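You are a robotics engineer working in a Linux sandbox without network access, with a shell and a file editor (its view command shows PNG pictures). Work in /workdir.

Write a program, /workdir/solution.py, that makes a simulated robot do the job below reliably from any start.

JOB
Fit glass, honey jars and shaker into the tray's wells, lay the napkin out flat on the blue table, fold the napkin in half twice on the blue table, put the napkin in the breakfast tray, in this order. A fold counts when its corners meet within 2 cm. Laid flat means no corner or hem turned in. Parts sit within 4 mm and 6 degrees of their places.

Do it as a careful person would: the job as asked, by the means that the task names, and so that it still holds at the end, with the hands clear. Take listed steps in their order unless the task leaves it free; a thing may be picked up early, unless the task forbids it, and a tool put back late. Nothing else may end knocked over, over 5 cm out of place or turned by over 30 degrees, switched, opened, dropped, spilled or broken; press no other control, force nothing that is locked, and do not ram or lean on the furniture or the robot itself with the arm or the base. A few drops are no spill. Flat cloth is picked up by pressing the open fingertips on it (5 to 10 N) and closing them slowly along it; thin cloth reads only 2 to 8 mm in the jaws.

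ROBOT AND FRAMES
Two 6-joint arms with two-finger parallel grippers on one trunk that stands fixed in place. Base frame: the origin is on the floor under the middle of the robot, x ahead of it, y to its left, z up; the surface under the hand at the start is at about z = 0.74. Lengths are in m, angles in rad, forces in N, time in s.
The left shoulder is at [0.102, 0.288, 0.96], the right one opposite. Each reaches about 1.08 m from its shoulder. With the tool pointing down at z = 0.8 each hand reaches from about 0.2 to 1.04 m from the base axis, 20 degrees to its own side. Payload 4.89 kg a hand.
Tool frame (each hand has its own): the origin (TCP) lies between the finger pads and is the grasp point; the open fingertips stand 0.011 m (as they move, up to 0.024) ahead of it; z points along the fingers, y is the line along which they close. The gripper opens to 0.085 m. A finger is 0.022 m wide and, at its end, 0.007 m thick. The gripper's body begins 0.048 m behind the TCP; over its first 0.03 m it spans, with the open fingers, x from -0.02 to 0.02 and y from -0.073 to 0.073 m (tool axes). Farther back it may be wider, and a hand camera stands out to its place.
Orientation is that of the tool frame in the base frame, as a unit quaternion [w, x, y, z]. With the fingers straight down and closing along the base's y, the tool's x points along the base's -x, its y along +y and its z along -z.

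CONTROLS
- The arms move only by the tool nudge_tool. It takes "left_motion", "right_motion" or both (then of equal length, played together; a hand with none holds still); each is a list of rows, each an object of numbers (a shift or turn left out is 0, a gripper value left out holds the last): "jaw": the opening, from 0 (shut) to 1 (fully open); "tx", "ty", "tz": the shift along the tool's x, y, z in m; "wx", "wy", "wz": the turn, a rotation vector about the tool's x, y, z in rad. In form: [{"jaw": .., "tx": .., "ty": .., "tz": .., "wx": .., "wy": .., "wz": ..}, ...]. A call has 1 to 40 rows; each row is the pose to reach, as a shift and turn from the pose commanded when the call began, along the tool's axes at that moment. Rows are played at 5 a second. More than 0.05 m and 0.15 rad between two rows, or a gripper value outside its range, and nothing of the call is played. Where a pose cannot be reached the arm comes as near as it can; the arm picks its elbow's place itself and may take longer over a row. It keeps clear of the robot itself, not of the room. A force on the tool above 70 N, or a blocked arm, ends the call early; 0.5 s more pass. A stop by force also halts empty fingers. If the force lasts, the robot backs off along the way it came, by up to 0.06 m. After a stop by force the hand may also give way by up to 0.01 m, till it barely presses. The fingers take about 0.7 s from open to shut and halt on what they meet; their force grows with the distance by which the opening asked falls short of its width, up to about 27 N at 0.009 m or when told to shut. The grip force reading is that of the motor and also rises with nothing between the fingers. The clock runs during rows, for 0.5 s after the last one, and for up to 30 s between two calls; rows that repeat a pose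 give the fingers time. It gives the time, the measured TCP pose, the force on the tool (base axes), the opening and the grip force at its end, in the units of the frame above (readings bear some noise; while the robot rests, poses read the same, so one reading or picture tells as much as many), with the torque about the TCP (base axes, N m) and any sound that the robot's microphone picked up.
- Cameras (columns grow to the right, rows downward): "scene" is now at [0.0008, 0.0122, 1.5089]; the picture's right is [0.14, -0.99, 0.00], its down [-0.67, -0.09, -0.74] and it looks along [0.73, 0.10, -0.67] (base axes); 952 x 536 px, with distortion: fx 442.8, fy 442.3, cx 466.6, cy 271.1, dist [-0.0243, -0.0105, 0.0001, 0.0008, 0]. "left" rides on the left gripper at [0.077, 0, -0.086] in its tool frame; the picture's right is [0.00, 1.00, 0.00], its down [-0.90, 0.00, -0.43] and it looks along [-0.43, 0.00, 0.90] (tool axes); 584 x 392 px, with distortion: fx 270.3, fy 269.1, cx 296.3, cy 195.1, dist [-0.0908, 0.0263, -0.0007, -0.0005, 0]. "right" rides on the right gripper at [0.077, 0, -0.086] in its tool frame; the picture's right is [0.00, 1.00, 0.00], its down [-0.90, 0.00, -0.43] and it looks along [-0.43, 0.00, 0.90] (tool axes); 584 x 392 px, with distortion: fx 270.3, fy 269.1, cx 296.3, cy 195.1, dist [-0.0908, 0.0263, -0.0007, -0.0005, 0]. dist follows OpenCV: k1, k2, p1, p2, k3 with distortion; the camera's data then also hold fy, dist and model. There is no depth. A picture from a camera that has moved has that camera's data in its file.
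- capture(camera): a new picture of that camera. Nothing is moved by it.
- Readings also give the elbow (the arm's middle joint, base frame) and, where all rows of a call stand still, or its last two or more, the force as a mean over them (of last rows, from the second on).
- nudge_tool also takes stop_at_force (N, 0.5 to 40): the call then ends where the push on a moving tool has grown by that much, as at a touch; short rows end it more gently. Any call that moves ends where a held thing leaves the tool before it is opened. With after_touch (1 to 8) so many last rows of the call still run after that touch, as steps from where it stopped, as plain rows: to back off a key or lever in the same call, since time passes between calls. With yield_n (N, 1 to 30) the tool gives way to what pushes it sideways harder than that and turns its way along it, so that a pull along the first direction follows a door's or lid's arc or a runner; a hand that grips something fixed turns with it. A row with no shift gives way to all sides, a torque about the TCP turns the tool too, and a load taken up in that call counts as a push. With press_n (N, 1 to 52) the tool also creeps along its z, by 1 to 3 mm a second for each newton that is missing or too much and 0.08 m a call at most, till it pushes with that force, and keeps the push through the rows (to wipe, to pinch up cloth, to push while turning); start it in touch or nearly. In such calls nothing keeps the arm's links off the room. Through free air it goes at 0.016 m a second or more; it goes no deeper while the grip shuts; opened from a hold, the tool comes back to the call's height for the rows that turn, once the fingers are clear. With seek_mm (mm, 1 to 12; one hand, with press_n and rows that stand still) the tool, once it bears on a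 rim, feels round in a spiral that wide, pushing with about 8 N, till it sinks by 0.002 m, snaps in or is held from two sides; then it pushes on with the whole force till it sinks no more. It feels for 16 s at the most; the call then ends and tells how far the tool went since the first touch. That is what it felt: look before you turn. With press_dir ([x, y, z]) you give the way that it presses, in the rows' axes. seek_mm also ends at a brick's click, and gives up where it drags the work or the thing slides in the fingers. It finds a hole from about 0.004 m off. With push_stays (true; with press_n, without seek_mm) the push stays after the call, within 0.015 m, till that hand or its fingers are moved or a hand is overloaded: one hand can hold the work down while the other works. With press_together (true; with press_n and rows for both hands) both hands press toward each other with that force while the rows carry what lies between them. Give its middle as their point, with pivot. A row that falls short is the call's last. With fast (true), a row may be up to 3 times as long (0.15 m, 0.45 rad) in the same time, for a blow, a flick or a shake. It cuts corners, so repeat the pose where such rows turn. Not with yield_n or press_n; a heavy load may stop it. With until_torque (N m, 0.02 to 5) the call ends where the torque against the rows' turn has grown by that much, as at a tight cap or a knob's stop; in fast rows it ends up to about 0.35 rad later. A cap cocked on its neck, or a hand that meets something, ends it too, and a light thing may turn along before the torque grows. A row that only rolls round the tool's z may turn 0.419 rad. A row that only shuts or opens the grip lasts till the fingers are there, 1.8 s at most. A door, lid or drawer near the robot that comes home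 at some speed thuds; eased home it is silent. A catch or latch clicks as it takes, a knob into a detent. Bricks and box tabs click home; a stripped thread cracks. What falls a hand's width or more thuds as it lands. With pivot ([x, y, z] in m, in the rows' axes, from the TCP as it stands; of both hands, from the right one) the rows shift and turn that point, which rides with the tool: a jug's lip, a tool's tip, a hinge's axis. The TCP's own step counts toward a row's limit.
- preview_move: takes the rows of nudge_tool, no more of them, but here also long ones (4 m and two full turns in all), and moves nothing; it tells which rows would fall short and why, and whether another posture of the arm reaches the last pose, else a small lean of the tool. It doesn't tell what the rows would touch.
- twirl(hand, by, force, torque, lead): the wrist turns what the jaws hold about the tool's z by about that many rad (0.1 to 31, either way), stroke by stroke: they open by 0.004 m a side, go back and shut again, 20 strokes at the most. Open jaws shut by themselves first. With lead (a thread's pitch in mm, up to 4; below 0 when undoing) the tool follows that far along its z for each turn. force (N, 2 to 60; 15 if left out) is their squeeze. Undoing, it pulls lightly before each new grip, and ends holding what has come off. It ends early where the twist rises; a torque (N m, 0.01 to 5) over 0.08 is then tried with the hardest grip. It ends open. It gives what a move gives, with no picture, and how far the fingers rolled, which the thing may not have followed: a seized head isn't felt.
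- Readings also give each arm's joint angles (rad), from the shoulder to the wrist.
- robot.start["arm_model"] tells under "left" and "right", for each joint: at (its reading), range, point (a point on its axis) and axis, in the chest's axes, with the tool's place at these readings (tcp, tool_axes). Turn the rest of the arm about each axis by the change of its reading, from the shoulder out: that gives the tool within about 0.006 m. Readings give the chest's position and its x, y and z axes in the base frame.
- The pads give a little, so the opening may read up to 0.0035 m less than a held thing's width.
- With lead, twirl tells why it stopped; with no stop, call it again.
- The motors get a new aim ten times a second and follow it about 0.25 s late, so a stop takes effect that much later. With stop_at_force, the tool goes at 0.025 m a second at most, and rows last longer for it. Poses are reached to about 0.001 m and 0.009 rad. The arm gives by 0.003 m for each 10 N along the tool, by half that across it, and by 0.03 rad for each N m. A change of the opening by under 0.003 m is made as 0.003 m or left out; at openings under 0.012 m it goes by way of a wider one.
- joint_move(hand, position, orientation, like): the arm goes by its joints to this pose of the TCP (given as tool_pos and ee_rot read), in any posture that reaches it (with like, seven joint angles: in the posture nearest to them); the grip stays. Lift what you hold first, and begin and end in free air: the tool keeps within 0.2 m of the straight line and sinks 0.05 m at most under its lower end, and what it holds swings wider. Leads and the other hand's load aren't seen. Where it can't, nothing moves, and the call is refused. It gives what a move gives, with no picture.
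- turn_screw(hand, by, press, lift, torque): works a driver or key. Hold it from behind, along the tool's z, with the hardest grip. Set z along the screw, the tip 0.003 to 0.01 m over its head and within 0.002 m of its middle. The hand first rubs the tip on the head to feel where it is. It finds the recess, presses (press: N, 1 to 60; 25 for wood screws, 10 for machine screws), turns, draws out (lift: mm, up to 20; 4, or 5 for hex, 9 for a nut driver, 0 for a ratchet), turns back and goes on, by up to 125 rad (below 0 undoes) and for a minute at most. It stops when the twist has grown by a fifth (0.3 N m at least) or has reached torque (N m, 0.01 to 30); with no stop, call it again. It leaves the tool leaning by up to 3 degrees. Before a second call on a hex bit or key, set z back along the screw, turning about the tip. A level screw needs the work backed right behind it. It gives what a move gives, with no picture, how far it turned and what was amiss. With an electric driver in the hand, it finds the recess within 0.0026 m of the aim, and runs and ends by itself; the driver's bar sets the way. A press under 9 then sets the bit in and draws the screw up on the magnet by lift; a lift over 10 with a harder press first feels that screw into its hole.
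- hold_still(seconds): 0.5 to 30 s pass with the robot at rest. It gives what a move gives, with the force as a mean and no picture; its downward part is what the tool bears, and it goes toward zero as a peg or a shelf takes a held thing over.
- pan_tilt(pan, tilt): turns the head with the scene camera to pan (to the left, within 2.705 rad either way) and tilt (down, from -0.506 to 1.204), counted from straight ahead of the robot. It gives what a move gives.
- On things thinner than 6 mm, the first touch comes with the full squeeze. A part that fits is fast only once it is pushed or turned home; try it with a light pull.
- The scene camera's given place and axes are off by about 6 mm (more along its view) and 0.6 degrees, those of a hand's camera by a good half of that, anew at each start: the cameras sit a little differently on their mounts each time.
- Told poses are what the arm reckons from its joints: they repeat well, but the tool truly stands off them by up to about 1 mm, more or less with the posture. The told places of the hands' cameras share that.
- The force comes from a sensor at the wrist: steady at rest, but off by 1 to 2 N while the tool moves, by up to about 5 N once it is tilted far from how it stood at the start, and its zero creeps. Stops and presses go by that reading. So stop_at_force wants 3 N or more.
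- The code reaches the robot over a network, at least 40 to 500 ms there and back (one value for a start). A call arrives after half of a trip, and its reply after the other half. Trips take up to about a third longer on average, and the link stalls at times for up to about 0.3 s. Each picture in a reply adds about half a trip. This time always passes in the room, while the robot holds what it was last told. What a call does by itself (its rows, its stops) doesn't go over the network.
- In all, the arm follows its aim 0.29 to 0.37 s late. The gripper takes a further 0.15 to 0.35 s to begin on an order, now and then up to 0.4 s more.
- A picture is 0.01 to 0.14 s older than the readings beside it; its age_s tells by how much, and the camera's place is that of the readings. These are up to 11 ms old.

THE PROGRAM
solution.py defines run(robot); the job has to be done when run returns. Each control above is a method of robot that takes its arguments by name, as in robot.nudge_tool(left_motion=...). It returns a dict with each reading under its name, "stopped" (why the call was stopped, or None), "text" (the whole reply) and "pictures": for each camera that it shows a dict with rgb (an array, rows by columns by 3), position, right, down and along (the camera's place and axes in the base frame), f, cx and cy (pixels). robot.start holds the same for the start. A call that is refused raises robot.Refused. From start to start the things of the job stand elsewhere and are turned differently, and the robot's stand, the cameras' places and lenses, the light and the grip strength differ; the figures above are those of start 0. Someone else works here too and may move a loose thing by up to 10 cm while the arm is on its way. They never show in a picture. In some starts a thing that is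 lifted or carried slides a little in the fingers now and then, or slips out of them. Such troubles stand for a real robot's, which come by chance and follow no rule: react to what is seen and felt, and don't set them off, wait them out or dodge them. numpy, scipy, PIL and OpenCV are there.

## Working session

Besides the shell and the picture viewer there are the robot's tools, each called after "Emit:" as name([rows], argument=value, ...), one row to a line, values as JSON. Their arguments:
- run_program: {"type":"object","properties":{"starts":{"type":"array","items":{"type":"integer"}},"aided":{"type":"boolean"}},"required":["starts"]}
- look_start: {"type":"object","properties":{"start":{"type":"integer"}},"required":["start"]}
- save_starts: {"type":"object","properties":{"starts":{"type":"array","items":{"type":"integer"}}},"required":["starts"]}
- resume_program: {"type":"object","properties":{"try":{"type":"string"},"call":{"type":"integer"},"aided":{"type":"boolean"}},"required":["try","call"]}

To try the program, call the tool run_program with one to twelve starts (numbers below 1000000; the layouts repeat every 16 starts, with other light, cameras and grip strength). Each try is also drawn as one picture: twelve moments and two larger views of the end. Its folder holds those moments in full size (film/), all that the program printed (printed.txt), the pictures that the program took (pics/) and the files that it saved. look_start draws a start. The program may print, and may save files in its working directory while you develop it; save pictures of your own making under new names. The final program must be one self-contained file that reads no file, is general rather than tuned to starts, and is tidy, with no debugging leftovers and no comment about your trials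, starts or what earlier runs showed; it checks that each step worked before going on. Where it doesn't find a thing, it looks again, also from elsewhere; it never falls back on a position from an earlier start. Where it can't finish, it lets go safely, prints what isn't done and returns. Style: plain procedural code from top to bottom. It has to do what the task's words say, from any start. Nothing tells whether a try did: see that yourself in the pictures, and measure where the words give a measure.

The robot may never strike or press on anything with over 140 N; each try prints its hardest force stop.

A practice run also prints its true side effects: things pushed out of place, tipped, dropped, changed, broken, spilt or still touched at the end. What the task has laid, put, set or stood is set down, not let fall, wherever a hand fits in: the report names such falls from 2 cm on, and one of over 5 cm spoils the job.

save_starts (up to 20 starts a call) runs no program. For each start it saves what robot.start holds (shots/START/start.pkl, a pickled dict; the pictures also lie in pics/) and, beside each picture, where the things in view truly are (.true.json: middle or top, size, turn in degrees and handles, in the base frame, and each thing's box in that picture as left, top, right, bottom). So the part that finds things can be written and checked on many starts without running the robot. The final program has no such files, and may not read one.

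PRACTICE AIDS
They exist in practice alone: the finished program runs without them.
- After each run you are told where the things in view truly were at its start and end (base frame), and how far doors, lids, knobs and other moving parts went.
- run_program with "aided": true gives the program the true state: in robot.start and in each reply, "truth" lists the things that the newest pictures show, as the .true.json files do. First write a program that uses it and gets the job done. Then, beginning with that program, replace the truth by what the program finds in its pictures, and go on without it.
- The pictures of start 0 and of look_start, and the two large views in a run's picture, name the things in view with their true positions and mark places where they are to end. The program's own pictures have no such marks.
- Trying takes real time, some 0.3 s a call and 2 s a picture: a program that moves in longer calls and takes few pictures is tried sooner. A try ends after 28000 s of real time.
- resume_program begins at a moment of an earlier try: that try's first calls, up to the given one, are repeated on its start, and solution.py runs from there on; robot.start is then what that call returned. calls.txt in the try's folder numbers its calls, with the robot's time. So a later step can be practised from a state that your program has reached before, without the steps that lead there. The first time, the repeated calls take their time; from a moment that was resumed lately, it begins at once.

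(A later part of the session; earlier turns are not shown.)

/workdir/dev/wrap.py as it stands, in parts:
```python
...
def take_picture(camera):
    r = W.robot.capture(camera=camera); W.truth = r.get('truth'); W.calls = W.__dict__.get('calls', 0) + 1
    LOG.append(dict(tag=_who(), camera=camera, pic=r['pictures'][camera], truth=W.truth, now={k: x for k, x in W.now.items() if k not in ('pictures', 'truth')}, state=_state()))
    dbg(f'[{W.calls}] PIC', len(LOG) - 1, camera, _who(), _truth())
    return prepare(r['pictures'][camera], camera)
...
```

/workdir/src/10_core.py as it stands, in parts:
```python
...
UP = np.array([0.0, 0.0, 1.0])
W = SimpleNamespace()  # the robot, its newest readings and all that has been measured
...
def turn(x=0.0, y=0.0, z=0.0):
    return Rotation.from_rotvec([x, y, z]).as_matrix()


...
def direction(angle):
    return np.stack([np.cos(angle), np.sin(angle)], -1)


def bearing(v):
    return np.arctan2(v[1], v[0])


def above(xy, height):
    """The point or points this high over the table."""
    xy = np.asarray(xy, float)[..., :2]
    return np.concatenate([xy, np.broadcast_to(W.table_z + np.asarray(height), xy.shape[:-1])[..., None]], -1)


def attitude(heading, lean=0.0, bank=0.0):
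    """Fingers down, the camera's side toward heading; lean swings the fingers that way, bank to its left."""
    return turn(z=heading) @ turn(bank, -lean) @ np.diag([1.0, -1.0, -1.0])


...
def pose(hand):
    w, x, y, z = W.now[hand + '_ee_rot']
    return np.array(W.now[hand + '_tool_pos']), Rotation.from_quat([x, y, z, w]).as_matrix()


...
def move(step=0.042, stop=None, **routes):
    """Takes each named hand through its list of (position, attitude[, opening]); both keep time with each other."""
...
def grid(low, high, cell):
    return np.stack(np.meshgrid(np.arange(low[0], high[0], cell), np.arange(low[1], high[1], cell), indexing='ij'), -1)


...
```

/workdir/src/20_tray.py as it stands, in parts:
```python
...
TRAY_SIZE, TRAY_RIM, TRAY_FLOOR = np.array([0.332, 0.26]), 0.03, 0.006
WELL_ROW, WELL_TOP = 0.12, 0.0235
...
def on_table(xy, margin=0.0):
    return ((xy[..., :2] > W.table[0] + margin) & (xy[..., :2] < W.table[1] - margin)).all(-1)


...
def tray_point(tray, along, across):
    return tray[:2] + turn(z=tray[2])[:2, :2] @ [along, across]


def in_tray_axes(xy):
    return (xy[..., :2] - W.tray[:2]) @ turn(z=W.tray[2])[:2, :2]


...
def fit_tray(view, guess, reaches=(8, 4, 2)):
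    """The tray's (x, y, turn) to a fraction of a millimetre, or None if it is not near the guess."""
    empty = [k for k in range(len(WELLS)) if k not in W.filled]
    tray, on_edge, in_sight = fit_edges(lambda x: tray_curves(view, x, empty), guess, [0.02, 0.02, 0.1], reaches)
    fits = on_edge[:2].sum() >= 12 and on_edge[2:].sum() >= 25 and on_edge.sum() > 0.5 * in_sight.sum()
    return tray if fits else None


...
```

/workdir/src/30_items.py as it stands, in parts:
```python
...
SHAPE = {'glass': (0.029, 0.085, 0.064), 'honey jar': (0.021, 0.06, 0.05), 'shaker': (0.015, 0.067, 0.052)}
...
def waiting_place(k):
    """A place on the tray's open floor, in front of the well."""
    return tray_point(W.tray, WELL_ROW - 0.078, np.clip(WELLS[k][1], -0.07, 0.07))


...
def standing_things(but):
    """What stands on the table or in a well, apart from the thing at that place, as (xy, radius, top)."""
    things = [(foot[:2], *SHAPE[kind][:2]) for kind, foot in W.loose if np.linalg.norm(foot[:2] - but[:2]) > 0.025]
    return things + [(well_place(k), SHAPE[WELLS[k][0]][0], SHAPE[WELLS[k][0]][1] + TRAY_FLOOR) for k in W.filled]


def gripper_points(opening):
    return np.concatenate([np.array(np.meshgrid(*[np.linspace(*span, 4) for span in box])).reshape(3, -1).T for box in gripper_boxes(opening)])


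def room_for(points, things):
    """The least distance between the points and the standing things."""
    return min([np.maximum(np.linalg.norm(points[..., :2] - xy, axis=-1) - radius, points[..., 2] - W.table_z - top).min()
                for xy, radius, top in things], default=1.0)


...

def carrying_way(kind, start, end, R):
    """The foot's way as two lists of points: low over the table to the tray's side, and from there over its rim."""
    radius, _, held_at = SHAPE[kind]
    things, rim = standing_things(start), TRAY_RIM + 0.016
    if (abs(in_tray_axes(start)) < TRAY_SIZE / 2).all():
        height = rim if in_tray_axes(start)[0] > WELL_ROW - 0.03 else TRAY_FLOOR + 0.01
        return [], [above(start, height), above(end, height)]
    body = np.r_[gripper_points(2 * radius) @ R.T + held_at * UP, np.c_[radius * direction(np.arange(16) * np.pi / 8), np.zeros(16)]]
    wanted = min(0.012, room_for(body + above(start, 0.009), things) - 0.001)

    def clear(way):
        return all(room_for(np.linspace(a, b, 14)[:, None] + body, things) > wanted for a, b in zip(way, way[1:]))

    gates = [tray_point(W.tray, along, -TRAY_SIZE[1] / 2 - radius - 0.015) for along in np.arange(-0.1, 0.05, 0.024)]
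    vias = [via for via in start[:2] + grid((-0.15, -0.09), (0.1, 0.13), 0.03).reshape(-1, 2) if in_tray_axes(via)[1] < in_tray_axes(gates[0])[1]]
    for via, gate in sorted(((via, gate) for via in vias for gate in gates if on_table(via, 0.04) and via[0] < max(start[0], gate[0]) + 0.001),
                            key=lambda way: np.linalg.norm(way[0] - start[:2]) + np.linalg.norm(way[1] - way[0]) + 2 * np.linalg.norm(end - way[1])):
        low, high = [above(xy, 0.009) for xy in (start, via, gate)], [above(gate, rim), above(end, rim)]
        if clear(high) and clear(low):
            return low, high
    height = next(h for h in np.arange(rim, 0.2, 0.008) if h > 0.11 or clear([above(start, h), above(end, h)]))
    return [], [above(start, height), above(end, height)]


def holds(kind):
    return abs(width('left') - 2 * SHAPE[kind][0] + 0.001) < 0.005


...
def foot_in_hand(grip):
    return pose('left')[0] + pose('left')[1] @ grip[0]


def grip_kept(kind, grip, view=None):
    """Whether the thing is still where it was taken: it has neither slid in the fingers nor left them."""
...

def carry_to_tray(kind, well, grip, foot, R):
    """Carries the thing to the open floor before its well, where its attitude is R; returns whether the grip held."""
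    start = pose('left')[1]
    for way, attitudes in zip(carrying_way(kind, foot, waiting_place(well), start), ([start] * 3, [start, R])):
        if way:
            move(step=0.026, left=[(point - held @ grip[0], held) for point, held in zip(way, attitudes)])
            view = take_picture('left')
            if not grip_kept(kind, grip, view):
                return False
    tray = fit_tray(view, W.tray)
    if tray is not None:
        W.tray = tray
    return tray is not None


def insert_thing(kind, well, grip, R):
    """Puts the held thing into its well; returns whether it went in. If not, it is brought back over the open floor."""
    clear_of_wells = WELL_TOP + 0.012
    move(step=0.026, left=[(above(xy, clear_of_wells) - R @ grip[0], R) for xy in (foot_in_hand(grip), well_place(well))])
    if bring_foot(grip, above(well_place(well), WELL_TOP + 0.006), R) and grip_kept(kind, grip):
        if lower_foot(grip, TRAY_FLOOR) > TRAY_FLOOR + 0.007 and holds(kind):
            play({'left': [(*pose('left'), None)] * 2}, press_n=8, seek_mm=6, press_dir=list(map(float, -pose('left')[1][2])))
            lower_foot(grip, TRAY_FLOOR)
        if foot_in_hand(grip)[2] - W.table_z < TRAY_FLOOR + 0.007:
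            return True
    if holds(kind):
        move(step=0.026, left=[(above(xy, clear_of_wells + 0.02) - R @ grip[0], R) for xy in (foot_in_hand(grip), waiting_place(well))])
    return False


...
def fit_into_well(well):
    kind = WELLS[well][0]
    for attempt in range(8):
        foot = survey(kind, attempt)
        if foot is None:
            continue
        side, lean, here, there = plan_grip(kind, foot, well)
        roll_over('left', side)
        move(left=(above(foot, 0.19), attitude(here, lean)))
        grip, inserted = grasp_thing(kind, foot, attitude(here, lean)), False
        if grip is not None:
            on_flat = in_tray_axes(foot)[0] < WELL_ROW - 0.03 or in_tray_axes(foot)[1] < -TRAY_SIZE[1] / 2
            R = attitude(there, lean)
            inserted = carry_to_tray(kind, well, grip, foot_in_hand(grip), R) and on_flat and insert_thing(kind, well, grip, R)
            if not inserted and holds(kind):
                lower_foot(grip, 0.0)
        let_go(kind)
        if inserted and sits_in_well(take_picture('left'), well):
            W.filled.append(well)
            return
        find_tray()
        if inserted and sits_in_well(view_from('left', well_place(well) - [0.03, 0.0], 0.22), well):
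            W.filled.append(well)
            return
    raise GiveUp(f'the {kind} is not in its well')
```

```bash
cd /workdir; cat src/60_napkin.py src/90_run.py; for f in dev/mk.sh dev/cl.py dev/m_all.py dev/res.sh dev/c6.py dev/wrap.py dev/p.sh dev/v.sh dev/off.py dev/t9.py; do echo "#### $f"; cat $f; done
```

```text
# ---------------------------------------------------------------- the napkin

OVERHANG = 0.021


def bench(x, y=0.0):
    """A place on the free part of the table: x from its near edge, y from a line as nearly ahead of the robot as there is room for."""
    return np.array([W.table[0, 0] + x, np.clip(0.0, W.table[0, 1] + 0.22, W.tray[1] - 0.4) + y])


def look_at_napkin(size=NAPKIN_SIDE):
    """Takes the right hand away and looks down on the whole napkin; returns the picture and the outline."""
    for attempt, shift in enumerate(((0, 0), (0, 0), (0.06, 0.08), (0.06, -0.08))):
        if attempt == 1:
            size = NAPKIN_SIDE
            napkin_outline(take_picture('scene'))
        p, R = above(W.napkin + shift - [0.3 * size, 0], 0.13 + 0.8 * size), attitude(np.pi, -0.1)
        while stretch('left', p, R) > 0.99:
            p[:2] -= 0.01 * unit(p[:2] - W.shoulder['left'][:2])
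        move(left=(p, R, FULL_OPEN), right=(above([0.55, -0.45], 0.3), attitude(np.pi), FULL_OPEN))
        view = take_picture('left')
        outline = napkin_outline(view)
        if outline is not None and in_sight(view, widened(outline, 0.005)).all():
            return view, outline
    raise GiveUp('the napkin was not found')


def has_shape(outline, depth, breadth, tolerance):
    """Whether the outline is a clean rectangle with these parts of the napkin's side."""
    box = quadrangle(outline)
    excess = side_lengths(box) - NAPKIN_SIDE * np.array([depth, breadth, depth, breadth])
    dbg('shape', box.ravel(), excess, 'mis %.4f' % misshape(outline, box))
    return misshape(outline, box) < tolerance and abs(excess).max() < tolerance + 0.004


def corner_pair(corners):
    """The corners for the left and the right hand, such that the napkin lies beyond the hem between them."""
    pairs = []
    for a in corners:
        for b in corners:
            span = np.linalg.norm(b.tip - a.tip)
            if (0.12 < span < NAPKIN_SIDE + 0.02 and b.tip[1] - a.tip[1] < 0.1 * span and cross(b.tip - a.tip, W.napkin - a.tip) > 0
                    and a.back[0] > -0.5 and b.ahead[0] > -0.5):
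                pairs.append((a.flaw + b.flaw - 8 * span - 2 * (a.tip[1] - b.tip[1]) / span, a, b))
    return min(pairs, key=lambda pair: pair[0])[1:] if pairs else None


def corner_grip(hand, corner, diagonal, opening):
    """Where to pinch a corner, with which attitude, and that attitude's heading once the held hem runs along y."""
    hem, body = (corner.ahead, corner.back)[::SIDE[hand]]
    xy = corner.tip + (0.014 * (hem + body) if diagonal else (opening / 2 + 0.008) * hem + 0.013 * body)
    heading = np.pi - SIDE[hand] * np.pi / 4 * diagonal
    for swing in np.arange(0.0, 0.7, 0.1):
        R = swung(heading + bearing(body), swing * unit(xy - W.shoulder[hand][:2]))
        if stretch(hand, *tips_at(xy, 0.1, R)) < 0.99:
            break
    return xy, R, heading


def take_corner(hand, corner):
    """Pinches up a corner and nothing else; returns the heading for spreading it, or None."""
    for diagonal, opening in V.corner[hand]:
        xy, R, _ = corner_grip(hand, corner, diagonal, opening)
        move(**{hand: (*tips_at(corner.tip, 0.09, R), FULL_OPEN)})
        view = take_picture(hand)
        outline = napkin_outline(view)
        seen = [] if outline is None else [c for c in hem_corners(view, outline)
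                                           if np.linalg.norm(c.tip - corner.tip) < 0.025 and c.ahead @ corner.ahead > 0.85]
        dbg('corner', hand, corner.tip, [(c.tip.round(4), c.ahead.round(2), c.parts.round(1)) for c in seen])
        if not seen:
            return None
        corner = seen[0]
        xy, R, heading = corner_grip(hand, corner, diagonal, opening)
        pinch(hand, xy, R, opening)
        if 1.7 * PLY < width(hand) < 3 * PLY:
            return heading
        undo_pinch(hand, opening)
    return None


def spread_by_corners(left_corner, right_corner):
    """Lets the napkin hang from two corners and lays it down toward the robot, its last part over the table's edge."""
    corners, headings = {'left': left_corner, 'right': right_corner}, {}
    move(**{hand: (*tips_at(c.tip + [0, 0.04 * SIDE[hand]], 0.16, corner_grip(hand, c, False, 0.0)[1]), FULL_OPEN) for hand, c in corners.items()})
    for hand in ('right', 'left'):
        headings[hand] = take_corner(hand, corners[hand])
        if headings[hand] is None:
            return release_cloth(SIDE, 0.04)

    def carry(*stations):
        move(step=0.03, **{hand: [tips_at(bench(x, SIDE[hand] * half), height, swung(headings[hand], (swing, 0)))
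                                  for x, half, height, swing in stations] for hand in SIDE})

    rise(SIDE, 0.12)
    carry((0.2, 0.13, 0.385, 0.3), (0.26, 0.155, 0.39, 0.5), (0.4, 0.16, 0.39, 0.9))
    take_picture('scene')
    if holds_cloth(SIDE):
        carry((0.35, 0.16, 0.34, 0.75), (0.15, 0.16, 0.147, 0.45), (0.06, 0.16, 0.037, 0.3), (0.02, 0.16, 0.027, 0.3), (-0.08, 0.16, 0.017, 0.3))
    else:
        carry((0.3, 0.16, 0.39, 0.6), (0.06, 0.16, 0.03, 0.3))
    release_cloth(SIDE, 0.04)


def draw_onto_table(outline):
    """Draws a napkin that hangs over the near edge back onto the table by its far corners."""
    far = {hand: outline[(outline @ [1, SIDE[hand]]).argmax()] for hand in SIDE}
    middle = (far['left'] + far['right']) / 2
    shift = bench(NAPKIN_SIDE + 0.02) - middle
    slide_cloth({hand: (xy + [-0.03, -0.04 * SIDE[hand]], attitude(np.pi, -0.45)) for hand, xy in far.items()}, 0.03, shift)
    W.napkin = middle + shift - [NAPKIN_SIDE / 2, 0]


def lay_flat():
    for _ in range(8):
        view, outline = look_at_napkin()
        if has_shape(outline, 1, 1, 0.012):
            return outline
        if outline[:, 0].min() < W.table[0, 0] + 0.006:
            draw_onto_table(outline)
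            continue
        pair = corner_pair(hem_corners(view, outline))
        if pair is None:
            raise GiveUp('no corners')
        spread_by_corners(*pair)
        W.napkin = bench(0.18)
    raise GiveUp('the napkin is not laid flat')


def far_end(box):
    """The middle of the box's far side, and the way toward it."""
    far = (box[1] + box[2]) / 2
    return far, unit(far - (box[0] + box[3]) / 2)


def bring_to_edge(box, length):
    """Slides the napkin till the side from the box's last corner to its first stands out a little over the near edge."""
    broad = np.linalg.norm(box[2] - box[1]) > 0.75 * NAPKIN_SIDE
    for _ in range(5):
        far, ahead = far_end(box)
        near, yaw = far - length * ahead, bearing(ahead)
        dbg('edge', near, yaw)
        askew = abs(yaw) * np.linalg.norm(box[2] - box[1]) / 2
        if abs(near[0] - bench(-OVERHANG)[0]) + askew < 0.006 and abs(near[1] - bench(0)[1]) < 0.025:
            return box
        if broad:
            hold, R = 0.05, attitude(np.pi + yaw)
            spots = {hand: (near + hold * ahead + 0.12 * side * left_of(ahead), R) for hand, side in SIDE.items()}
        elif length > 0.75 * NAPKIN_SIDE:
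            hold, R = 0.18, attitude(np.pi + yaw, -0.35)
            spots = {hand: (near + (hold + 0.125 * side) * ahead, R) for hand, side in SIDE.items()}
        else:
            hold, spots = 0.05, {'left': (near + 0.05 * ahead, attitude(np.pi + yaw))}
        slide_cloth(spots, 0.06, bench(hold - OVERHANG) - near - hold * ahead, -yaw)
        W.napkin = bench(length / 2)
        box = quadrangle(look_at_napkin(length)[1])
    raise GiveUp("the napkin could not be brought to the table's edge")


def find_far_end(view, far, ahead, half):
    """The middle of the lying end and the way toward it, measured from its left corner; None if it is not near the guess."""
    def model(x):
        along, across = direction(x[2]), left_of(direction(x[2]))
        corner = x[:2] + half * across
        return [edge_line(view, view.warmth, above(corner - 0.16 * across, 0.003), above(corner - 0.01 * across, 0.003), np.r_[-along, 0]),
                edge_line(view, view.warmth, above(corner - 0.11 * along, 0.003), above(corner - 0.01 * along, 0.003), np.r_[-across, 0])]

    x, on_edge, _ = fit_edges(model, [*far, bearing(ahead)], [0.02, 0.02, 0.1], (30, 8, 3))
    dbg('edge far', far, bearing(ahead), x, on_edge)
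    return (x[:2], direction(x[2])) if (on_edge > 10).all() else None


def fold_over(box):
    """Takes the overhanging end by its corners and lays it on the far end; returns whether it was taken."""
    far, ahead = far_end(box)
    half = np.linalg.norm(box[2] - box[1]) / 2
    grips = {hand: far - NAPKIN_SIDE * ahead + side * (half - 0.017) * left_of(ahead) for hand, side in SIDE.items()}
    depth = {hand: W.table[0, 0] - 0.007 - xy[0] for hand, xy in grips.items()}

    def splayed(hand, swing):
        return swung(bearing(ahead) + SIDE[hand] * np.pi / 2, swing * ahead) @ turn(y=-0.4)

    def carry(*stations, step=0.03):
        """Stations hold the hem's distance from the far end, its height and the fingers' swing."""
        return move(step=step, **{hand: [tips_at(far - (back + depth[hand] * (1 - 2 * back / NAPKIN_SIDE)) * ahead + side * (half - 0.017) * left_of(ahead),
                                                 height, splayed(hand, swing)) for back, height, swing in stations] for hand, side in SIDE.items()})

    move(**{hand: (above(xy + [0, 0.08 * SIDE[hand]], 0.2), attitude(SIDE[hand] * np.pi / 2)) for hand, xy in grips.items()})
    if not scoop_at_edge({hand: (xy[1], splayed(hand, 1.3)) for hand, xy in grips.items()}):
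        release_cloth(SIDE, 0.04)
        return False
    carry((NAPKIN_SIDE + 0.108, 0.08, 0.8))
    far = far - 0.13 * ahead
    carry((0.275, 0.135, 0.5), (0.2, 0.165, 0.1), (0.105, 0.125, -0.25))
    take_picture('scene')
    far, ahead = find_far_end(take_picture('left'), far, ahead, half) or (far, ahead)
    carry((0.033, 0.045, -0.3), (V.short, 0.012, -0.3), step=0.02)
    take_picture('left')
    release_cloth(SIDE, 0.012)
    W.napkin = far - NAPKIN_SIDE / 4 * ahead
    return True


def fold(outline, number):
    """Makes the first or the second fold; returns the new outline, or None if the fold is not true."""
    box = np.roll(quadrangle(outline), 1 - number, 0)
    for _ in range(3):
        folded = fold_over(bring_to_edge(box, NAPKIN_SIDE))
        outline = look_at_napkin(NAPKIN_SIDE / (number if folded else 1))[1]
        if folded:
            gaps(f'fold{number}')
            return outline if has_shape(outline, 0.5, 1 / number, 0.016) else None
        box = quadrangle(outline)
    return None


def draw_into_tray(box):
    """Takes the overhanging fold by its faces and draws the napkin after it, over the rim onto the tray's open floor."""
    grip = np.array([W.table[0, 0], (box[0, 1] + box[3, 1]) / 2])

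    def station(xy, height, trail, swing):
        return tips_at(xy, height, swung(trail - np.pi / 2, swing * direction(trail)))

    def in_tray(across, height, swing):
        return station(tray_point(W.tray, -0.038, across), height, W.tray[2] - np.pi / 2, swing)

    move(left=station(grip - [0.03, 0], 0.15, 0.0, 0.6))
    if not scoop_at_edge({'left': (grip[1], station(grip, 0, 0.0, 1.3)[1])}):
        return release_cloth(['left'], 0.04)
    move(step=0.025, left=[station(grip + [0.01, 0.0], 0.06, 0.0, 0.9), station(grip + [0.07, 0.12], 0.08, -0.8, 0.8), in_tray(-0.22, 0.08, 0.8)])
    take_picture('scene')
    move(step=0.02, left=[in_tray(-0.02, 0.06, 0.7), in_tray(0.05, 0.03, 0.55), in_tray(0.07, 0.02, 0.5)])
    take_picture('left')
    release_cloth(['left'], 0.016)
    W.napkin = tray_point(W.tray, -0.038, 0)


def put_in_tray(outline):
    length = side_lengths(quadrangle(outline))[::2].mean()
    draw_into_tray(bring_to_edge(quadrangle(outline), length))
    view, outline = look_at_napkin(NAPKIN_SIDE / 2)
    gaps('tray')
    print(has_shape(outline, 0.5, 0.5, 0.016))


# ---------------------------------------------------------------- the job

def get_ready(robot):
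    """Calibrates the cameras and measures table and tray."""
    W.robot, W.now = robot, dict(robot.start)
    W.shoulder = {hand: np.add(W.now['chest position'], robot.start['arm_model'][hand]['point'][0]) for hand in SIDE}
    W.mount = {camera: np.zeros(6) for camera in ('left', 'right', 'scene')}
    W.gain, W.table_z, W.filled, W.loose = {}, 0.74, [], []
    move(right=(above([0.68, -0.15], 0.28), attitude(np.pi), FULL_OPEN), left=(above([0.68, 0.3], 0.28), attitude(np.pi), FULL_OPEN))
    for hand in SIDE:
        balance_colours(hand)
        calibrate_on_fingers(hand)
    move(right=(above([0.48, -0.5], 0.3), attitude(np.pi)), left=(above([0.5, 0.45], 0.3), attitude(np.pi)))
    for pan in (None, 0.1, -0.2, 0.4):
        if pan is not None:
            W.now.update(robot.pan_tilt(pan=pan, tilt=0.75))
        balance_colours('scene')
        W.table = find_table(take_picture('scene'))
        if W.table is not None:
            return calibrate_on_tray()
    raise GiveUp('the blue table was not found')
#### dev/mk.sh
#!/bin/bash
cd /workdir; cat src/*.py dev/wrap.py "$@" > solution.py; python3 -c "import ast;ast.parse(open('solution.py').read())"; date
#### dev/cl.py
V = SimpleNamespace(corner={'left': [(False, 0.044), (False, 0.05), (True, 0.03)], 'right': [(True, 0.026), (False, 0.044), (False, 0.05)]}, short=0.003)
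def truth_napkin():
    return [t for t in W.truth or [] if t['name'] == 'napkin'][0]
def gaps(tag=''):
    try:
        t = truth_napkin(); c = np.array(t['own_corners'])[:, :2]; d = np.linalg.norm(c[:, None] - c, axis=2)
        if tag == 'fold1': print(tag, W.calls, np.round(np.r_[c[3] - c[0], c[2] - c[1]] * 1000).astype(int).tolist(), end='; ')
        else: print(tag, W.calls, 'gap %.3f' % d.max(), np.round((c - c.mean(0)) * 1000).astype(int).tolist(), end='; ')
    except IndexError: pass
#### dev/m_all.py
def _main(robot):
    get_ready(robot); dbg('ready', W.mount['left'], W.mount['right'], W.tray, W.table_z, W.table)
    for well in range(4): fit_into_well(well)
    print('items', W.calls, end='; '); W.cloth = True
    W.napkin = bench(0.2, -0.1)
    measure_front_edge()
    outline = lay_flat(); print('flat', W.calls, end='; ')
    for k in (1, 2):
        outline = fold(outline, k)
        if outline is None: return
    put_in_tray(outline)
#### dev/res.sh
#!/bin/bash
# res.sh RUN CALL main.py : build solution.py with W restored from that moment
cd /workdir
python3 - "$1" "$2" > /tmp/state.py <<'P'
import sys,pickle,base64
S=pickle.load(open(f'/workdir/runs/{sys.argv[1]}/states.pkl','rb')); k=max(c for c in S if c<=int(sys.argv[2]))
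st=S[k]; st['calls']=int(sys.argv[2])
print('import base64 as _b\ndef restore(robot):\n    vars(W).update(_pk.loads(_b.b64decode(%r))); W.robot, W.now, W.cloth = robot, dict(robot.start), True; W.filled=[0,1,2,3]; W.truth=robot.start.get("truth")'%base64.b64encode(pickle.dumps(st)))
P
shift; shift
dev/mk.sh /tmp/state.py dev/cl.py "$@"
#### dev/c6.py
def _main(robot):
    restore(robot); napkin_outline(take_picture('scene'))
    outline = lay_flat(); print('flat', W.calls, end='; ')
    for k in (1, 2):
        outline = fold(outline, k)
        if outline is None: return
    put_in_tray(outline)
#### dev/wrap.py


# ===== development wrapper
import pickle as _pk, time as _tm, traceback as _tb
LOG = []; _LF = open('dev.txt', 'w'); W.truth = None
def dbg(*a):
    _LF.write(' '.join(str(np.round(x, 4).tolist()) if isinstance(x, (np.ndarray, np.floating)) else str(x) for x in a) + '\n'); _LF.flush()
def _state(): return _pk.loads(_pk.dumps({k: x for k, x in vars(W).items() if k not in ('robot', 'now', 'truth')}))
def _who():
    return '<'.join(f.name for f in _tb.extract_stack()[::-1] if f.name not in ('_who', 'take_picture', 'play', 'move', 'run', '_main', 'view_from', '_traced') and f.filename.endswith('solution.py'))[:60]
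def _truth():
    out = []
    for t in W.truth or []:
        if t['name'] == 'napkin': out.append(f"napkin open {t['lies_open']} top {t['top_z']} corners {t['own_corners']}")
        elif 'foot_top_z' in t and not W.__dict__.get('cloth'): out.append(f"{t['name'][:5]} {t['centre'][:2]} z {t['foot_top_z'][0]}" + (f" TILT {t['tilt']}" if t['tilt'] > 1 else ''))
    return '; '.join(out)
def take_picture(camera):
    r = W.robot.capture(camera=camera); W.truth = r.get('truth'); W.calls = W.__dict__.get('calls', 0) + 1
    LOG.append(dict(tag=_who(), camera=camera, pic=r['pictures'][camera], truth=W.truth, now={k: x for k, x in W.now.items() if k not in ('pictures', 'truth')}, state=_state()))
    dbg(f'[{W.calls}] PIC', len(LOG) - 1, camera, _who(), _truth())
    return prepare(r['pictures'][camera], camera)
class _Spy:
    def __init__(s, r): s.r = r; s.start = r.start; s.Refused = r.Refused
    def __getattr__(s, name):
        f = getattr(s.r, name)
        if name == 'capture': return f
        def _traced(**kw):
            t = _tm.time(); r = f(**kw); W.calls = W.__dict__.get('calls', 0) + 1
            hs = [h for h in SIDE if h + '_motion' in kw]
            dbg(f'[{W.calls}]', name[:5], len(kw[hs[0] + '_motion']) if hs else '', _who().split('<')[0], 't', r.get('clock'), {k: v for k, v in kw.items() if 'motion' not in k} or '',
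                *[f"{h[0]} {r[h + '_tool_pos']} w {r[h + '_width']}" for h in hs], (r['stopped'] or '')[:110], *[l for l in r['text'].split('\n') if 'sound' in l.lower() or 'heard' in l.lower()], *['SHORT ' + l[:5] + l[57:150] for l in r['text'].split('\n') if 'out of reach' in l])
            STATES[W.calls] = _state()
            return r
        return _traced
STATES = {}
def run(robot):
    try:
        _main(_Spy(robot))
    except GiveUp as e:
        print('GIVEUP', e); dbg('GIVEUP', e)
    except Exception:
        print('CRASH', _tb.format_exc()[-300:]); dbg(_tb.format_exc())
    finally:
        _pk.dump(LOG, open('log.pkl', 'wb')); _pk.dump(STATES, open('states.pkl', 'wb'))
#### dev/p.sh
#!/bin/bash
cd /workdir; r=${1:-$(ls runs | tail -1)}; grep -E "PIC|shape|corner|^edge|stopped|SHORT|Error|GIVE" runs/$r/dev.txt | sed -E 's/napkin open//; s/corners//; s/, /,/g; s/0\././g' | cut -c1-170 | tail -${2:-30}
#### dev/v.sh
#!/bin/bash
cd /workdir/dev; date; python3 see.py "$@"
#### dev/off.py
import glob, sys, time
sys.path.insert(0,'/workdir/dev')
from logs import *
for f in sorted(glob.glob('/workdir/src/[1-8]*.py')): exec(open(f).read())
def restore(e, **over):
    vars(W).update(e['state']); vars(W).update(over); W.now=e['now']
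    return prepare(e['pic'], e['camera'])
NAMES={'juice glass': 'glass', 'honey jar': 'honey jar', 'salt shaker': 'shaker'}
def items_of(e): return [(NAMES[t['name']], np.array(t['centre'][:2]), t['foot_top_z'][0], t['tilt']) for t in e['truth'] if t['name'] in NAMES]
def topview(v, low, high, cell=0.001, z=0.0, ticks=0.02):
    cells=grid(low,high,cell); px=project(v,above(cells,z))
    im=np.stack([sample(v.rgb[...,k]*(0.4+0.6*v.free),px) for k in range(3)],-1)
    im=np.ascontiguousarray(np.clip(im*230/np.percentile(im,99.5),0,255).astype(np.uint8)[::-1,::-1])
    to=lambda p:(int(round((high[1]-p[1])/cell)),int(round((high[0]-p[0])/cell)))
    if ticks:
        for x in np.arange(np.ceil(low[0]/ticks)*ticks,high[0],ticks): cv2.putText(im,'%.2f'%x,(0,to((x,0))[1]+3),0,0.35,(255,255,255),1); cv2.line(im,(30,to((x,0))[1]),(40,to((x,0))[1]),(255,255,255))
        for y in np.arange(np.ceil(low[1]/ticks/2)*ticks*2,high[1],2*ticks): cv2.putText(im,'%.2f'%y,(to((0,y))[0]-12,10),0,0.35,(255,255,255),1); cv2.line(im,(to((0,y))[0],12),(to((0,y))[0],20),(255,255,255))
    return im,to
def napkin_of(e): return [t for t in e['truth'] if t['name']=='napkin'][0]
#### dev/t9.py
from off import *
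import json
def dbg(*a): pass
e=load('034_start0')[1]; restore(e)
for s in range(16):
    T=json.load(open(glob.glob(f'../shots/{s}/**/*scene*.true.json',recursive=True)[0])); T=T if isinstance(T,list) else T.get('things',T)
    tr=[t for t in T if t['name']=='breakfast tray'][0]; W.tray=np.r_[tr['centre'][:2],wrap(np.radians(tr['yaw'])+np.pi)]
    W.loose=[(NAMES[t['name']],above(t['centre'][:2],0)) for t in T if t['name'] in NAMES]; W.filled=[]; out=[]
    for well in range(4):
        kind=WELLS[well][0]; fs=[f for k,f in W.loose if k==kind]
        if not fs: break
        foot=min(fs,key=lambda f:np.linalg.norm(f[:2]-W.tray[:2])); t=time.time()
        side,lean,here,there=plan_grip(kind,foot,well); low,high=carrying_way(kind,foot,waiting_place(well),attitude(here,lean))
        ok=all(reachable('left',p+SHAPE[kind][2]*UP,attitude(here,lean)) for p in low+high[:1])
        out.append(f"{lean} {here:.1f}>{there:.1f} low {sum(np.linalg.norm(a-b) for a,b in zip(low,low[1:])):.2f} hi {np.linalg.norm(high[1]-high[0]):.2f}@{high[0][2]-0.74:.3f} {'' if ok else 'UNREACH'} {time.time()-t:.1f}s")
        W.loose=[(k,f) for k,f in W.loose if f is not foot]; W.filled.append(well)
    print(s,' | '.join(out))
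```

```bash
cd /workdir; python3 - <<'P'
import re
s=open('src/30_items.py').read()
a=s.index('def carrying_way'); b=s.index('def holds(kind)')
s=s[:a]+'''def arm_sweep(start, end):
    """The turn of the left arm about its shoulder that takes its hand from one place to the other."""
    return turn(z=bearing(end[:2] - W.shoulder['left'][:2]) - bearing(start[:2] - W.shoulder['left'][:2]))


def carrying_way(kind, start, end, R):
    """The foot's way as two lists of points: low over the table to the tray's side, and from there over its rim."""
    radius, _, held_at = SHAPE[kind]
    things, rim = standing_things(start), TRAY_RIM + 0.016
    if (abs(in_tray_axes(start)) < TRAY_SIZE / 2).all():
        height = rim if in_tray_axes(start)[0] > WELL_ROW - 0.03 else TRAY_FLOOR + 0.01
        return [], [above(start, height), above(end, height)]
    body = np.r_[gripper_points(2 * radius) @ R.T + held_at * UP, np.c_[radius * direction(np.arange(16) * np.pi / 8), np.zeros(16)]]
    wanted = min(0.012, room_for(body + above(start, 0.009), things) - 0.001)

    def clear(way):
        return all(room_for(point + body @ arm_sweep(start, point).T, things) > wanted
                   for a, b in zip(way, way[1:]) for point in np.linspace(a, b, 14))

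    def length(way):
        return np.linalg.norm(way[0] - start[:2]) + np.linalg.norm(way[1] - way[0]) + 2 * np.linalg.norm(end - way[1])

    gates = [tray_point(W.tray, along, -TRAY_SIZE[1] / 2 - radius - 0.015) for along in np.arange(-0.1, 0.05, 0.024)]
    gates = [gate for gate in gates if clear([above(gate, 0.009), above(gate, rim), above(end, rim)])]
    vias = start[:2] + grid((-0.15, -0.09), (0.1, 0.13), 0.03).reshape(-1, 2)
    ways = [(via, gate) for via in vias for gate in gates
            if on_table(via, 0.04) and via[0] < max(start[0], gate[0]) + 0.001 and in_tray_axes(via)[1] < in_tray_axes(gate)[1]]
    for via, gate in sorted(ways, key=length):
        low = [above(xy, 0.009) for xy in (start, via, gate)]
        if clear(low):
            return low, [above(gate, rim), above(end, rim)]
    height = next(h for h in np.arange(rim, 0.2, 0.008) if h > 0.11 or clear([above(start, h), above(end, h)]))
    return [], [above(start, height), above(end, height)]


'''+s[b:]
a=s.index('def carry_to_tray'); b=s.index('def insert_thing')
s=s[:a]+'''def carry_to_tray(kind, well, grip, R):
    """Carries the thing to the open floor before its well, where its attitude is R; returns whether the grip held."""
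    foot, start = foot_in_hand(grip), pose('left')[1]
    low, high = carrying_way(kind, foot, waiting_place(well), start)
    legs = [[(point, arm_sweep(foot, point) @ start) for point in low], [(high[0], arm_sweep(foot, high[0]) @ start), (high[1], R)]]
    for leg in filter(None, legs):
        stopped = move(step=0.026, left=[(point - held @ grip[0], held) for point, held in leg])
        view = take_picture('left')
        if stopped or not grip_kept(kind, grip, view):
            return False
    tray = fit_tray(view, W.tray)
    if tray is not None:
        W.tray = tray
    return tray is not None


'''+s[b:]
s=s.replace("carry_to_tray(kind, well, grip, foot_in_hand(grip), R)","carry_to_tray(kind, well, grip, R)")
open('src/30_items.py','w').write(s)
t=open('dev/t9.py').read().replace("attitude(here,lean)) for p in low+high[:1])","arm_sweep(foot,p)@attitude(here,lean)) for p in low+high[:1])")
open('dev/t9.py','w').write(t)
P
cd dev; python3 t9.py
```

```text
0 0.4 -0.3>-0.2 low 0.04 hi 0.10@0.046  0.2s | 0.4 -0.3>-1.1 low 0.05 hi 0.16@0.046  0.2s | 0.4 0.0>1.2 low 0.14 hi 0.21@0.046  0.2s | 0.4 -0.4>0.0 low 0.16 hi 0.23@0.046  0.2s
1 0.4 -0.3>-0.2 low 0.00 hi 0.12@0.046  0.2s | 0.4 -0.7>-1.1 low 0.02 hi 0.15@0.046  0.2s | 0.4 0.0>1.3 low 0.14 hi 0.21@0.046  0.2s | 0.4 0.1>1.6 low 0.09 hi 0.23@0.046  0.2s
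2 0.4 -0.3>-0.2 low 0.04 hi 0.11@0.046  0.2s | 0.65 -0.3>-0.9 low 0.05 hi 0.17@0.046  0.2s | 0.47 -0.4>0.0 low 0.13 hi 0.21@0.046  0.2s | 0.47 0.0>0.5 low 0.16 hi 0.25@0.046  0.2s
3 0.4 -0.3>-0.2 low 0.01 hi 0.11@0.046  0.2s | 0.4 -0.3>-1.1 low 0.06 hi 0.15@0.046  0.2s | 0.4 0.0>1.3 low 0.17 hi 0.21@0.046  0.2s | 0.4 0.0>1.3 low 0.15 hi 0.23@0.046  0.2s
4 0.4 -0.3>-0.2 low 0.00 hi 0.14@0.046  0.1s | 0.4 -0.3>-1.1 low 0.05 hi 0.16@0.046  0.2s | 0.4 0.1>1.4 low 0.04 hi 0.21@0.046  0.2s | 0.4 0.0>1.6 low 0.16 hi 0.23@0.046  0.2s
5 0.4 -0.3>-0.2 low 0.03 hi 0.10@0.046  0.2s | 0.4 -0.3>-1.1 low 0.03 hi 0.15@0.046  0.2s | 0.4 -0.5>-1.0 low 0.14 hi 0.21@0.046  0.2s | 0.4 0.0>1.6 low 0.13 hi 0.23@0.046  0.2s
6 0.4 -0.3>-0.2 low 0.02 hi 0.10@0.046  0.2s | 0.4 -0.3>-1.0 low 0.05 hi 0.16@0.046  0.2s | 0.4 0.0>1.4 low 0.12 hi 0.21@0.046  0.2s | 0.4 0.0>1.6 low 0.14 hi 0.24@0.046  0.2s
7 0.4 -0.3>-0.2 low 0.05 hi 0.10@0.046  0.2s | 0.4 -0.3>-1.2 low 0.03 hi 0.15@0.046  0.2s | 0.4 0.0>1.3 low 0.16 hi 0.21@0.046  0.2s | 0.4 0.0>1.5 low 0.14 hi 0.23@0.046  0.2s
8 0.4 -0.3>-0.2 low 0.00 hi 0.15@0.046  0.2s | 0.4 -0.3>-1.1 low 0.01 hi 0.15@0.046  0.2s | 0.4 0.0>1.3 low 0.15 hi 0.21@0.046  0.2s | 0.4 0.1>1.5 low 0.10 hi 0.23@0.046  0.2s
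9 0.4 -0.3>-0.2 low 0.04 hi 0.10@0.046  0.2s | 0.4 -0.3>-1.1 low 0.04 hi 0.16@0.046  0.2s | 0.4 0.1>1.3 low 0.11 hi 0.21@0.046  0.2s | 0.4 0.0>1.5 low 0.20 hi 0.23@0.046  0.2s
10 0.4 -0.3>-0.2 low 0.05 hi 0.10@0.046  0.2s | 0.4 -0.3>-1.1 low 0.04 hi 0.16@0.046  0.2s | 0.4 0.0>1.3 low 0.13 hi 0.21@0.046  0.2s | 0.4 0.0>1.5 low 0.17 hi 0.23@0.046  0.2s
11 0.4 -0.3>-0.2 low 0.07 hi 0.10@0.046  0.2s | 0.4 -0.4>-1.1 low 0.08 hi 0.15@0.046  0.2s | 0.4 0.1>1.3 low 0.15 hi 0.21@0.046  0.2s | 0.4 0.0>1.6 low 0.20 hi 0.23@0.046  0.2s
12 0.4 -0.3>-0.2 low 0.02 hi 0.10@0.046  0.2s | 0.4 -0.8>-1.1 low 0.06 hi 0.15@0.046  0.2s | 0.4 0.0>1.3 low 0.17 hi 0.21@0.046  0.2s | 0.4 0.0>1.5 low 0.14 hi 0.23@0.046  0.2s
13 0.4 -0.3>-0.2 low 0.00 hi 0.14@0.046  0.2s | 0.4 -1.1>-1.0 low 0.02 hi 0.15@0.046  0.2s | 0.4 0.0>1.4 low 0.14 hi 0.21@0.046  0.2s | 0.4 0.1>1.6 low 0.09 hi 0.24@0.046  0.2s
14 0.4 -0.3>-0.2 low 0.04 hi 0.10@0.046  0.2s | 0.4 -0.4>-1.1 low 0.03 hi 0.16@0.046  0.2s | 0.4 0.0>1.3 low 0.15 hi 0.21@0.046  0.2s | 0.4 0.1>1.4 low 0.10 hi 0.23@0.046  0.2s
15 0.4 -0.3>-0.2 low 0.07 hi 0.10@0.046  0.2s | 0.4 -0.3>-1.1 low 0.07 hi 0.15@0.046  0.2s | 0.4 0.0>1.3 low 0.17 hi 0.21@0.046  0.2s | 0.4 0.0>1.5 low 0.16 hi 0.23@0.046  0.2s
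```

```bash
cd /workdir; dev/mk.sh dev/cl.py dev/m_all.py
```

```text
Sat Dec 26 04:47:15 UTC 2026
```

Emit:
run_program(starts=[1,13,14,15], aided=true)

```text
start 1: the program ran to its end; ended at 299 s after 224 calls; force stops 0; side effects: none; picture: runs/035_start1/film.png
truly, at the start (base frame, m): breakfast tray middle [0.824, 0.42, 0.755], turned -180.0 degrees; juice glass middle [0.888, 0.234, 0.783], turned -92.0 degrees; honey jar middle [0.807, 0.241, 0.77], turned -82.0 degrees; honey jar middle [0.872, 0.114, 0.77], turned -109.0 degrees; salt shaker middle [0.797, 0.173, 0.773], turned -79.0 degrees; napkin middle [0.823, -0.12, 0.759], its own corners [[0.855, -0.084, 0.74], [0.915, -0.179, 0.743], [0.846, -0.227, 0.741], [0.706, -0.003, 0.742]], 25% lying open; blue table top [0.89, 0.1, 0.74], turned 0.0 degrees; breakfast tray top [0.786, 0.42, 0.746], turned -180.0 degrees
truly, at the end (base frame, m): breakfast tray middle [0.827, 0.425, 0.755], turned 179.0 degrees; juice glass middle [0.947, 0.338, 0.789], turned -88.0 degrees; honey jar middle [0.948, 0.405, 0.776], turned -165.0 degrees; honey jar middle [0.949, 0.466, 0.776], turned 172.0 degrees; napkin middle [0.823, -0.12, 0.759], its own corners [[0.855, -0.084, 0.74], [0.915, -0.179, 0.743], [0.846, -0.227, 0.741], [0.706, -0.003, 0.742]], 25% lying open; blue table top [0.89, 0.1, 0.74], turned 0.0 degrees; breakfast tray top [0.789, 0.426, 0.746], turned 179.0 degrees
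truly, parts that move: back right burner knob turns from 0 (shut) to 180 (open) degrees: 0 at the start, 0 to 0 on the way, 0 at the end
items 218; GIVEUP the table's near edge was not found

start 13: the program ran to its end; ended at 145 s after 108 calls; force stops 0; side effects: none; picture: runs/035_start13/film.png
truly, at the start (base frame, m): breakfast tray middle [0.82, 0.413, 0.755], turned -176.0 degrees; juice glass middle [0.926, 0.216, 0.783], turned -89.0 degrees; honey jar middle [0.819, 0.229, 0.77], turned -86.0 degrees; honey jar middle [0.906, 0.118, 0.77], turned -108.0 degrees; salt shaker middle [0.758, 0.17, 0.773], turned -61.0 degrees; napkin middle [0.823, -0.12, 0.759], its own corners [[0.855, -0.084, 0.74], [0.915, -0.179, 0.743], [0.846, -0.227, 0.741], [0.706, -0.003, 0.742]], 25% lying open; blue table top [0.89, 0.1, 0.74], turned 0.0 degrees; breakfast tray top [0.782, 0.41, 0.746], turned -176.0 degrees
truly, at the end (base frame, m): breakfast tray middle [0.822, 0.412, 0.755], turned -176.0 degrees; juice glass middle [0.949, 0.334, 0.789], turned -84.0 degrees; honey jar middle [0.943, 0.4, 0.776], turned -80.0 degrees; honey jar middle [0.939, 0.463, 0.776], turned -28.0 degrees; napkin middle [0.823, -0.12, 0.759], its own corners [[0.855, -0.084, 0.74], [0.915, -0.179, 0.743], [0.846, -0.227, 0.741], [0.706, -0.003, 0.742]], 25% lying open; blue table top [0.89, 0.1, 0.74], turned 0.0 degrees; breakfast tray top [0.784, 0.409, 0.746], turned -176.0 degrees
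truly, parts that move: back right burner knob turns from 0 (shut) to 180 (open) degrees: 0 at the start, 0 to 0 on the way, 0 at the end
items 102; GIVEUP the table's near edge was not found

start 14: the program ran to its end; ended at 164 s after 125 calls; force stops 0; side effects: none; picture: runs/035_start14/film.png
truly, at the start (base frame, m): breakfast tray middle [0.861, 0.432, 0.755], turned 180.0 degrees; juice glass middle [0.914, 0.222, 0.783], turned -99.0 degrees; honey jar middle [0.805, 0.25, 0.77], turned -79.0 degrees; honey jar middle [0.881, 0.122, 0.77], turned -98.0 degrees; salt shaker middle [0.814, 0.178, 0.773], turned -62.0 degrees; napkin middle [0.823, -0.12, 0.759], its own corners [[0.855, -0.084, 0.74], [0.915, -0.179, 0.743], [0.846, -0.227, 0.741], [0.706, -0.003, 0.742]], 25% lying open; blue table top [0.89, 0.1, 0.74], turned 0.0 degrees; breakfast tray top [0.823, 0.432, 0.746], turned 180.0 degrees
truly, at the end (base frame, m): breakfast tray middle [0.861, 0.432, 0.755], turned 180.0 degrees; juice glass middle [0.983, 0.346, 0.789], turned -93.0 degrees; honey jar middle [0.981, 0.412, 0.776], turned -172.0 degrees; honey jar middle [0.981, 0.474, 0.776], turned -23.0 degrees; napkin middle [0.823, -0.12, 0.759], its own corners [[0.855, -0.084, 0.74], [0.915, -0.179, 0.743], [0.846, -0.227, 0.741], [0.706, -0.003, 0.742]], 25% lying open; blue table top [0.89, 0.1, 0.74], turned 0.0 degrees; breakfast tray top [0.823, 0.432, 0.746], turned 180.0 degrees
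truly, parts that move: back right burner knob turns from 0 (shut) to 180 (open) degrees: 0 at the start, 0 to 0 on the way, 0 at the end
items 119; GIVEUP the table's near edge was not found

start 15: the program ran to its end; ended at 163 s after 113 calls; force stops 0; side effects: none; picture: runs/035_start15/film.png
truly, at the start (base frame, m): breakfast tray middle [0.835, 0.431, 0.755], turned 179.0 degrees; juice glass middle [0.932, 0.21, 0.783], turned -94.0 degrees; honey jar middle [0.818, 0.206, 0.77], turned -85.0 degrees; honey jar middle [0.895, 0.095, 0.77], turned -102.0 degrees; salt shaker middle [0.829, 0.111, 0.773], turned -97.0 degrees; napkin middle [0.823, -0.12, 0.759], its own corners [[0.855, -0.084, 0.74], [0.915, -0.179, 0.743], [0.846, -0.227, 0.741], [0.706, -0.003, 0.742]], 25% lying open; blue table top [0.89, 0.1, 0.74], turned 0.0 degrees; breakfast tray top [0.797, 0.432, 0.746], turned 179.0 degrees
truly, at the end (base frame, m): breakfast tray middle [0.836, 0.437, 0.755], turned 179.0 degrees; juice glass middle [0.956, 0.348, 0.789], turned -89.0 degrees; honey jar middle [0.956, 0.417, 0.776], turned -131.0 degrees; honey jar middle [0.957, 0.478, 0.776], turned -25.0 degrees; napkin middle [0.823, -0.12, 0.759], its own corners [[0.855, -0.084, 0.74], [0.915, -0.179, 0.743], [0.846, -0.227, 0.741], [0.706, -0.003, 0.742]], 25% lying open; blue table top [0.89, 0.1, 0.74], turned 0.0 degrees; breakfast tray top [0.798, 0.438, 0.746], turned 179.0 degrees
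truly, parts that move: back right burner knob turns from 0 (shut) to 180 (open) degrees: 0 at the start, 0 to 0 on the way, 0 at the end
items 107; GIVEUP the table's near edge was not found
```

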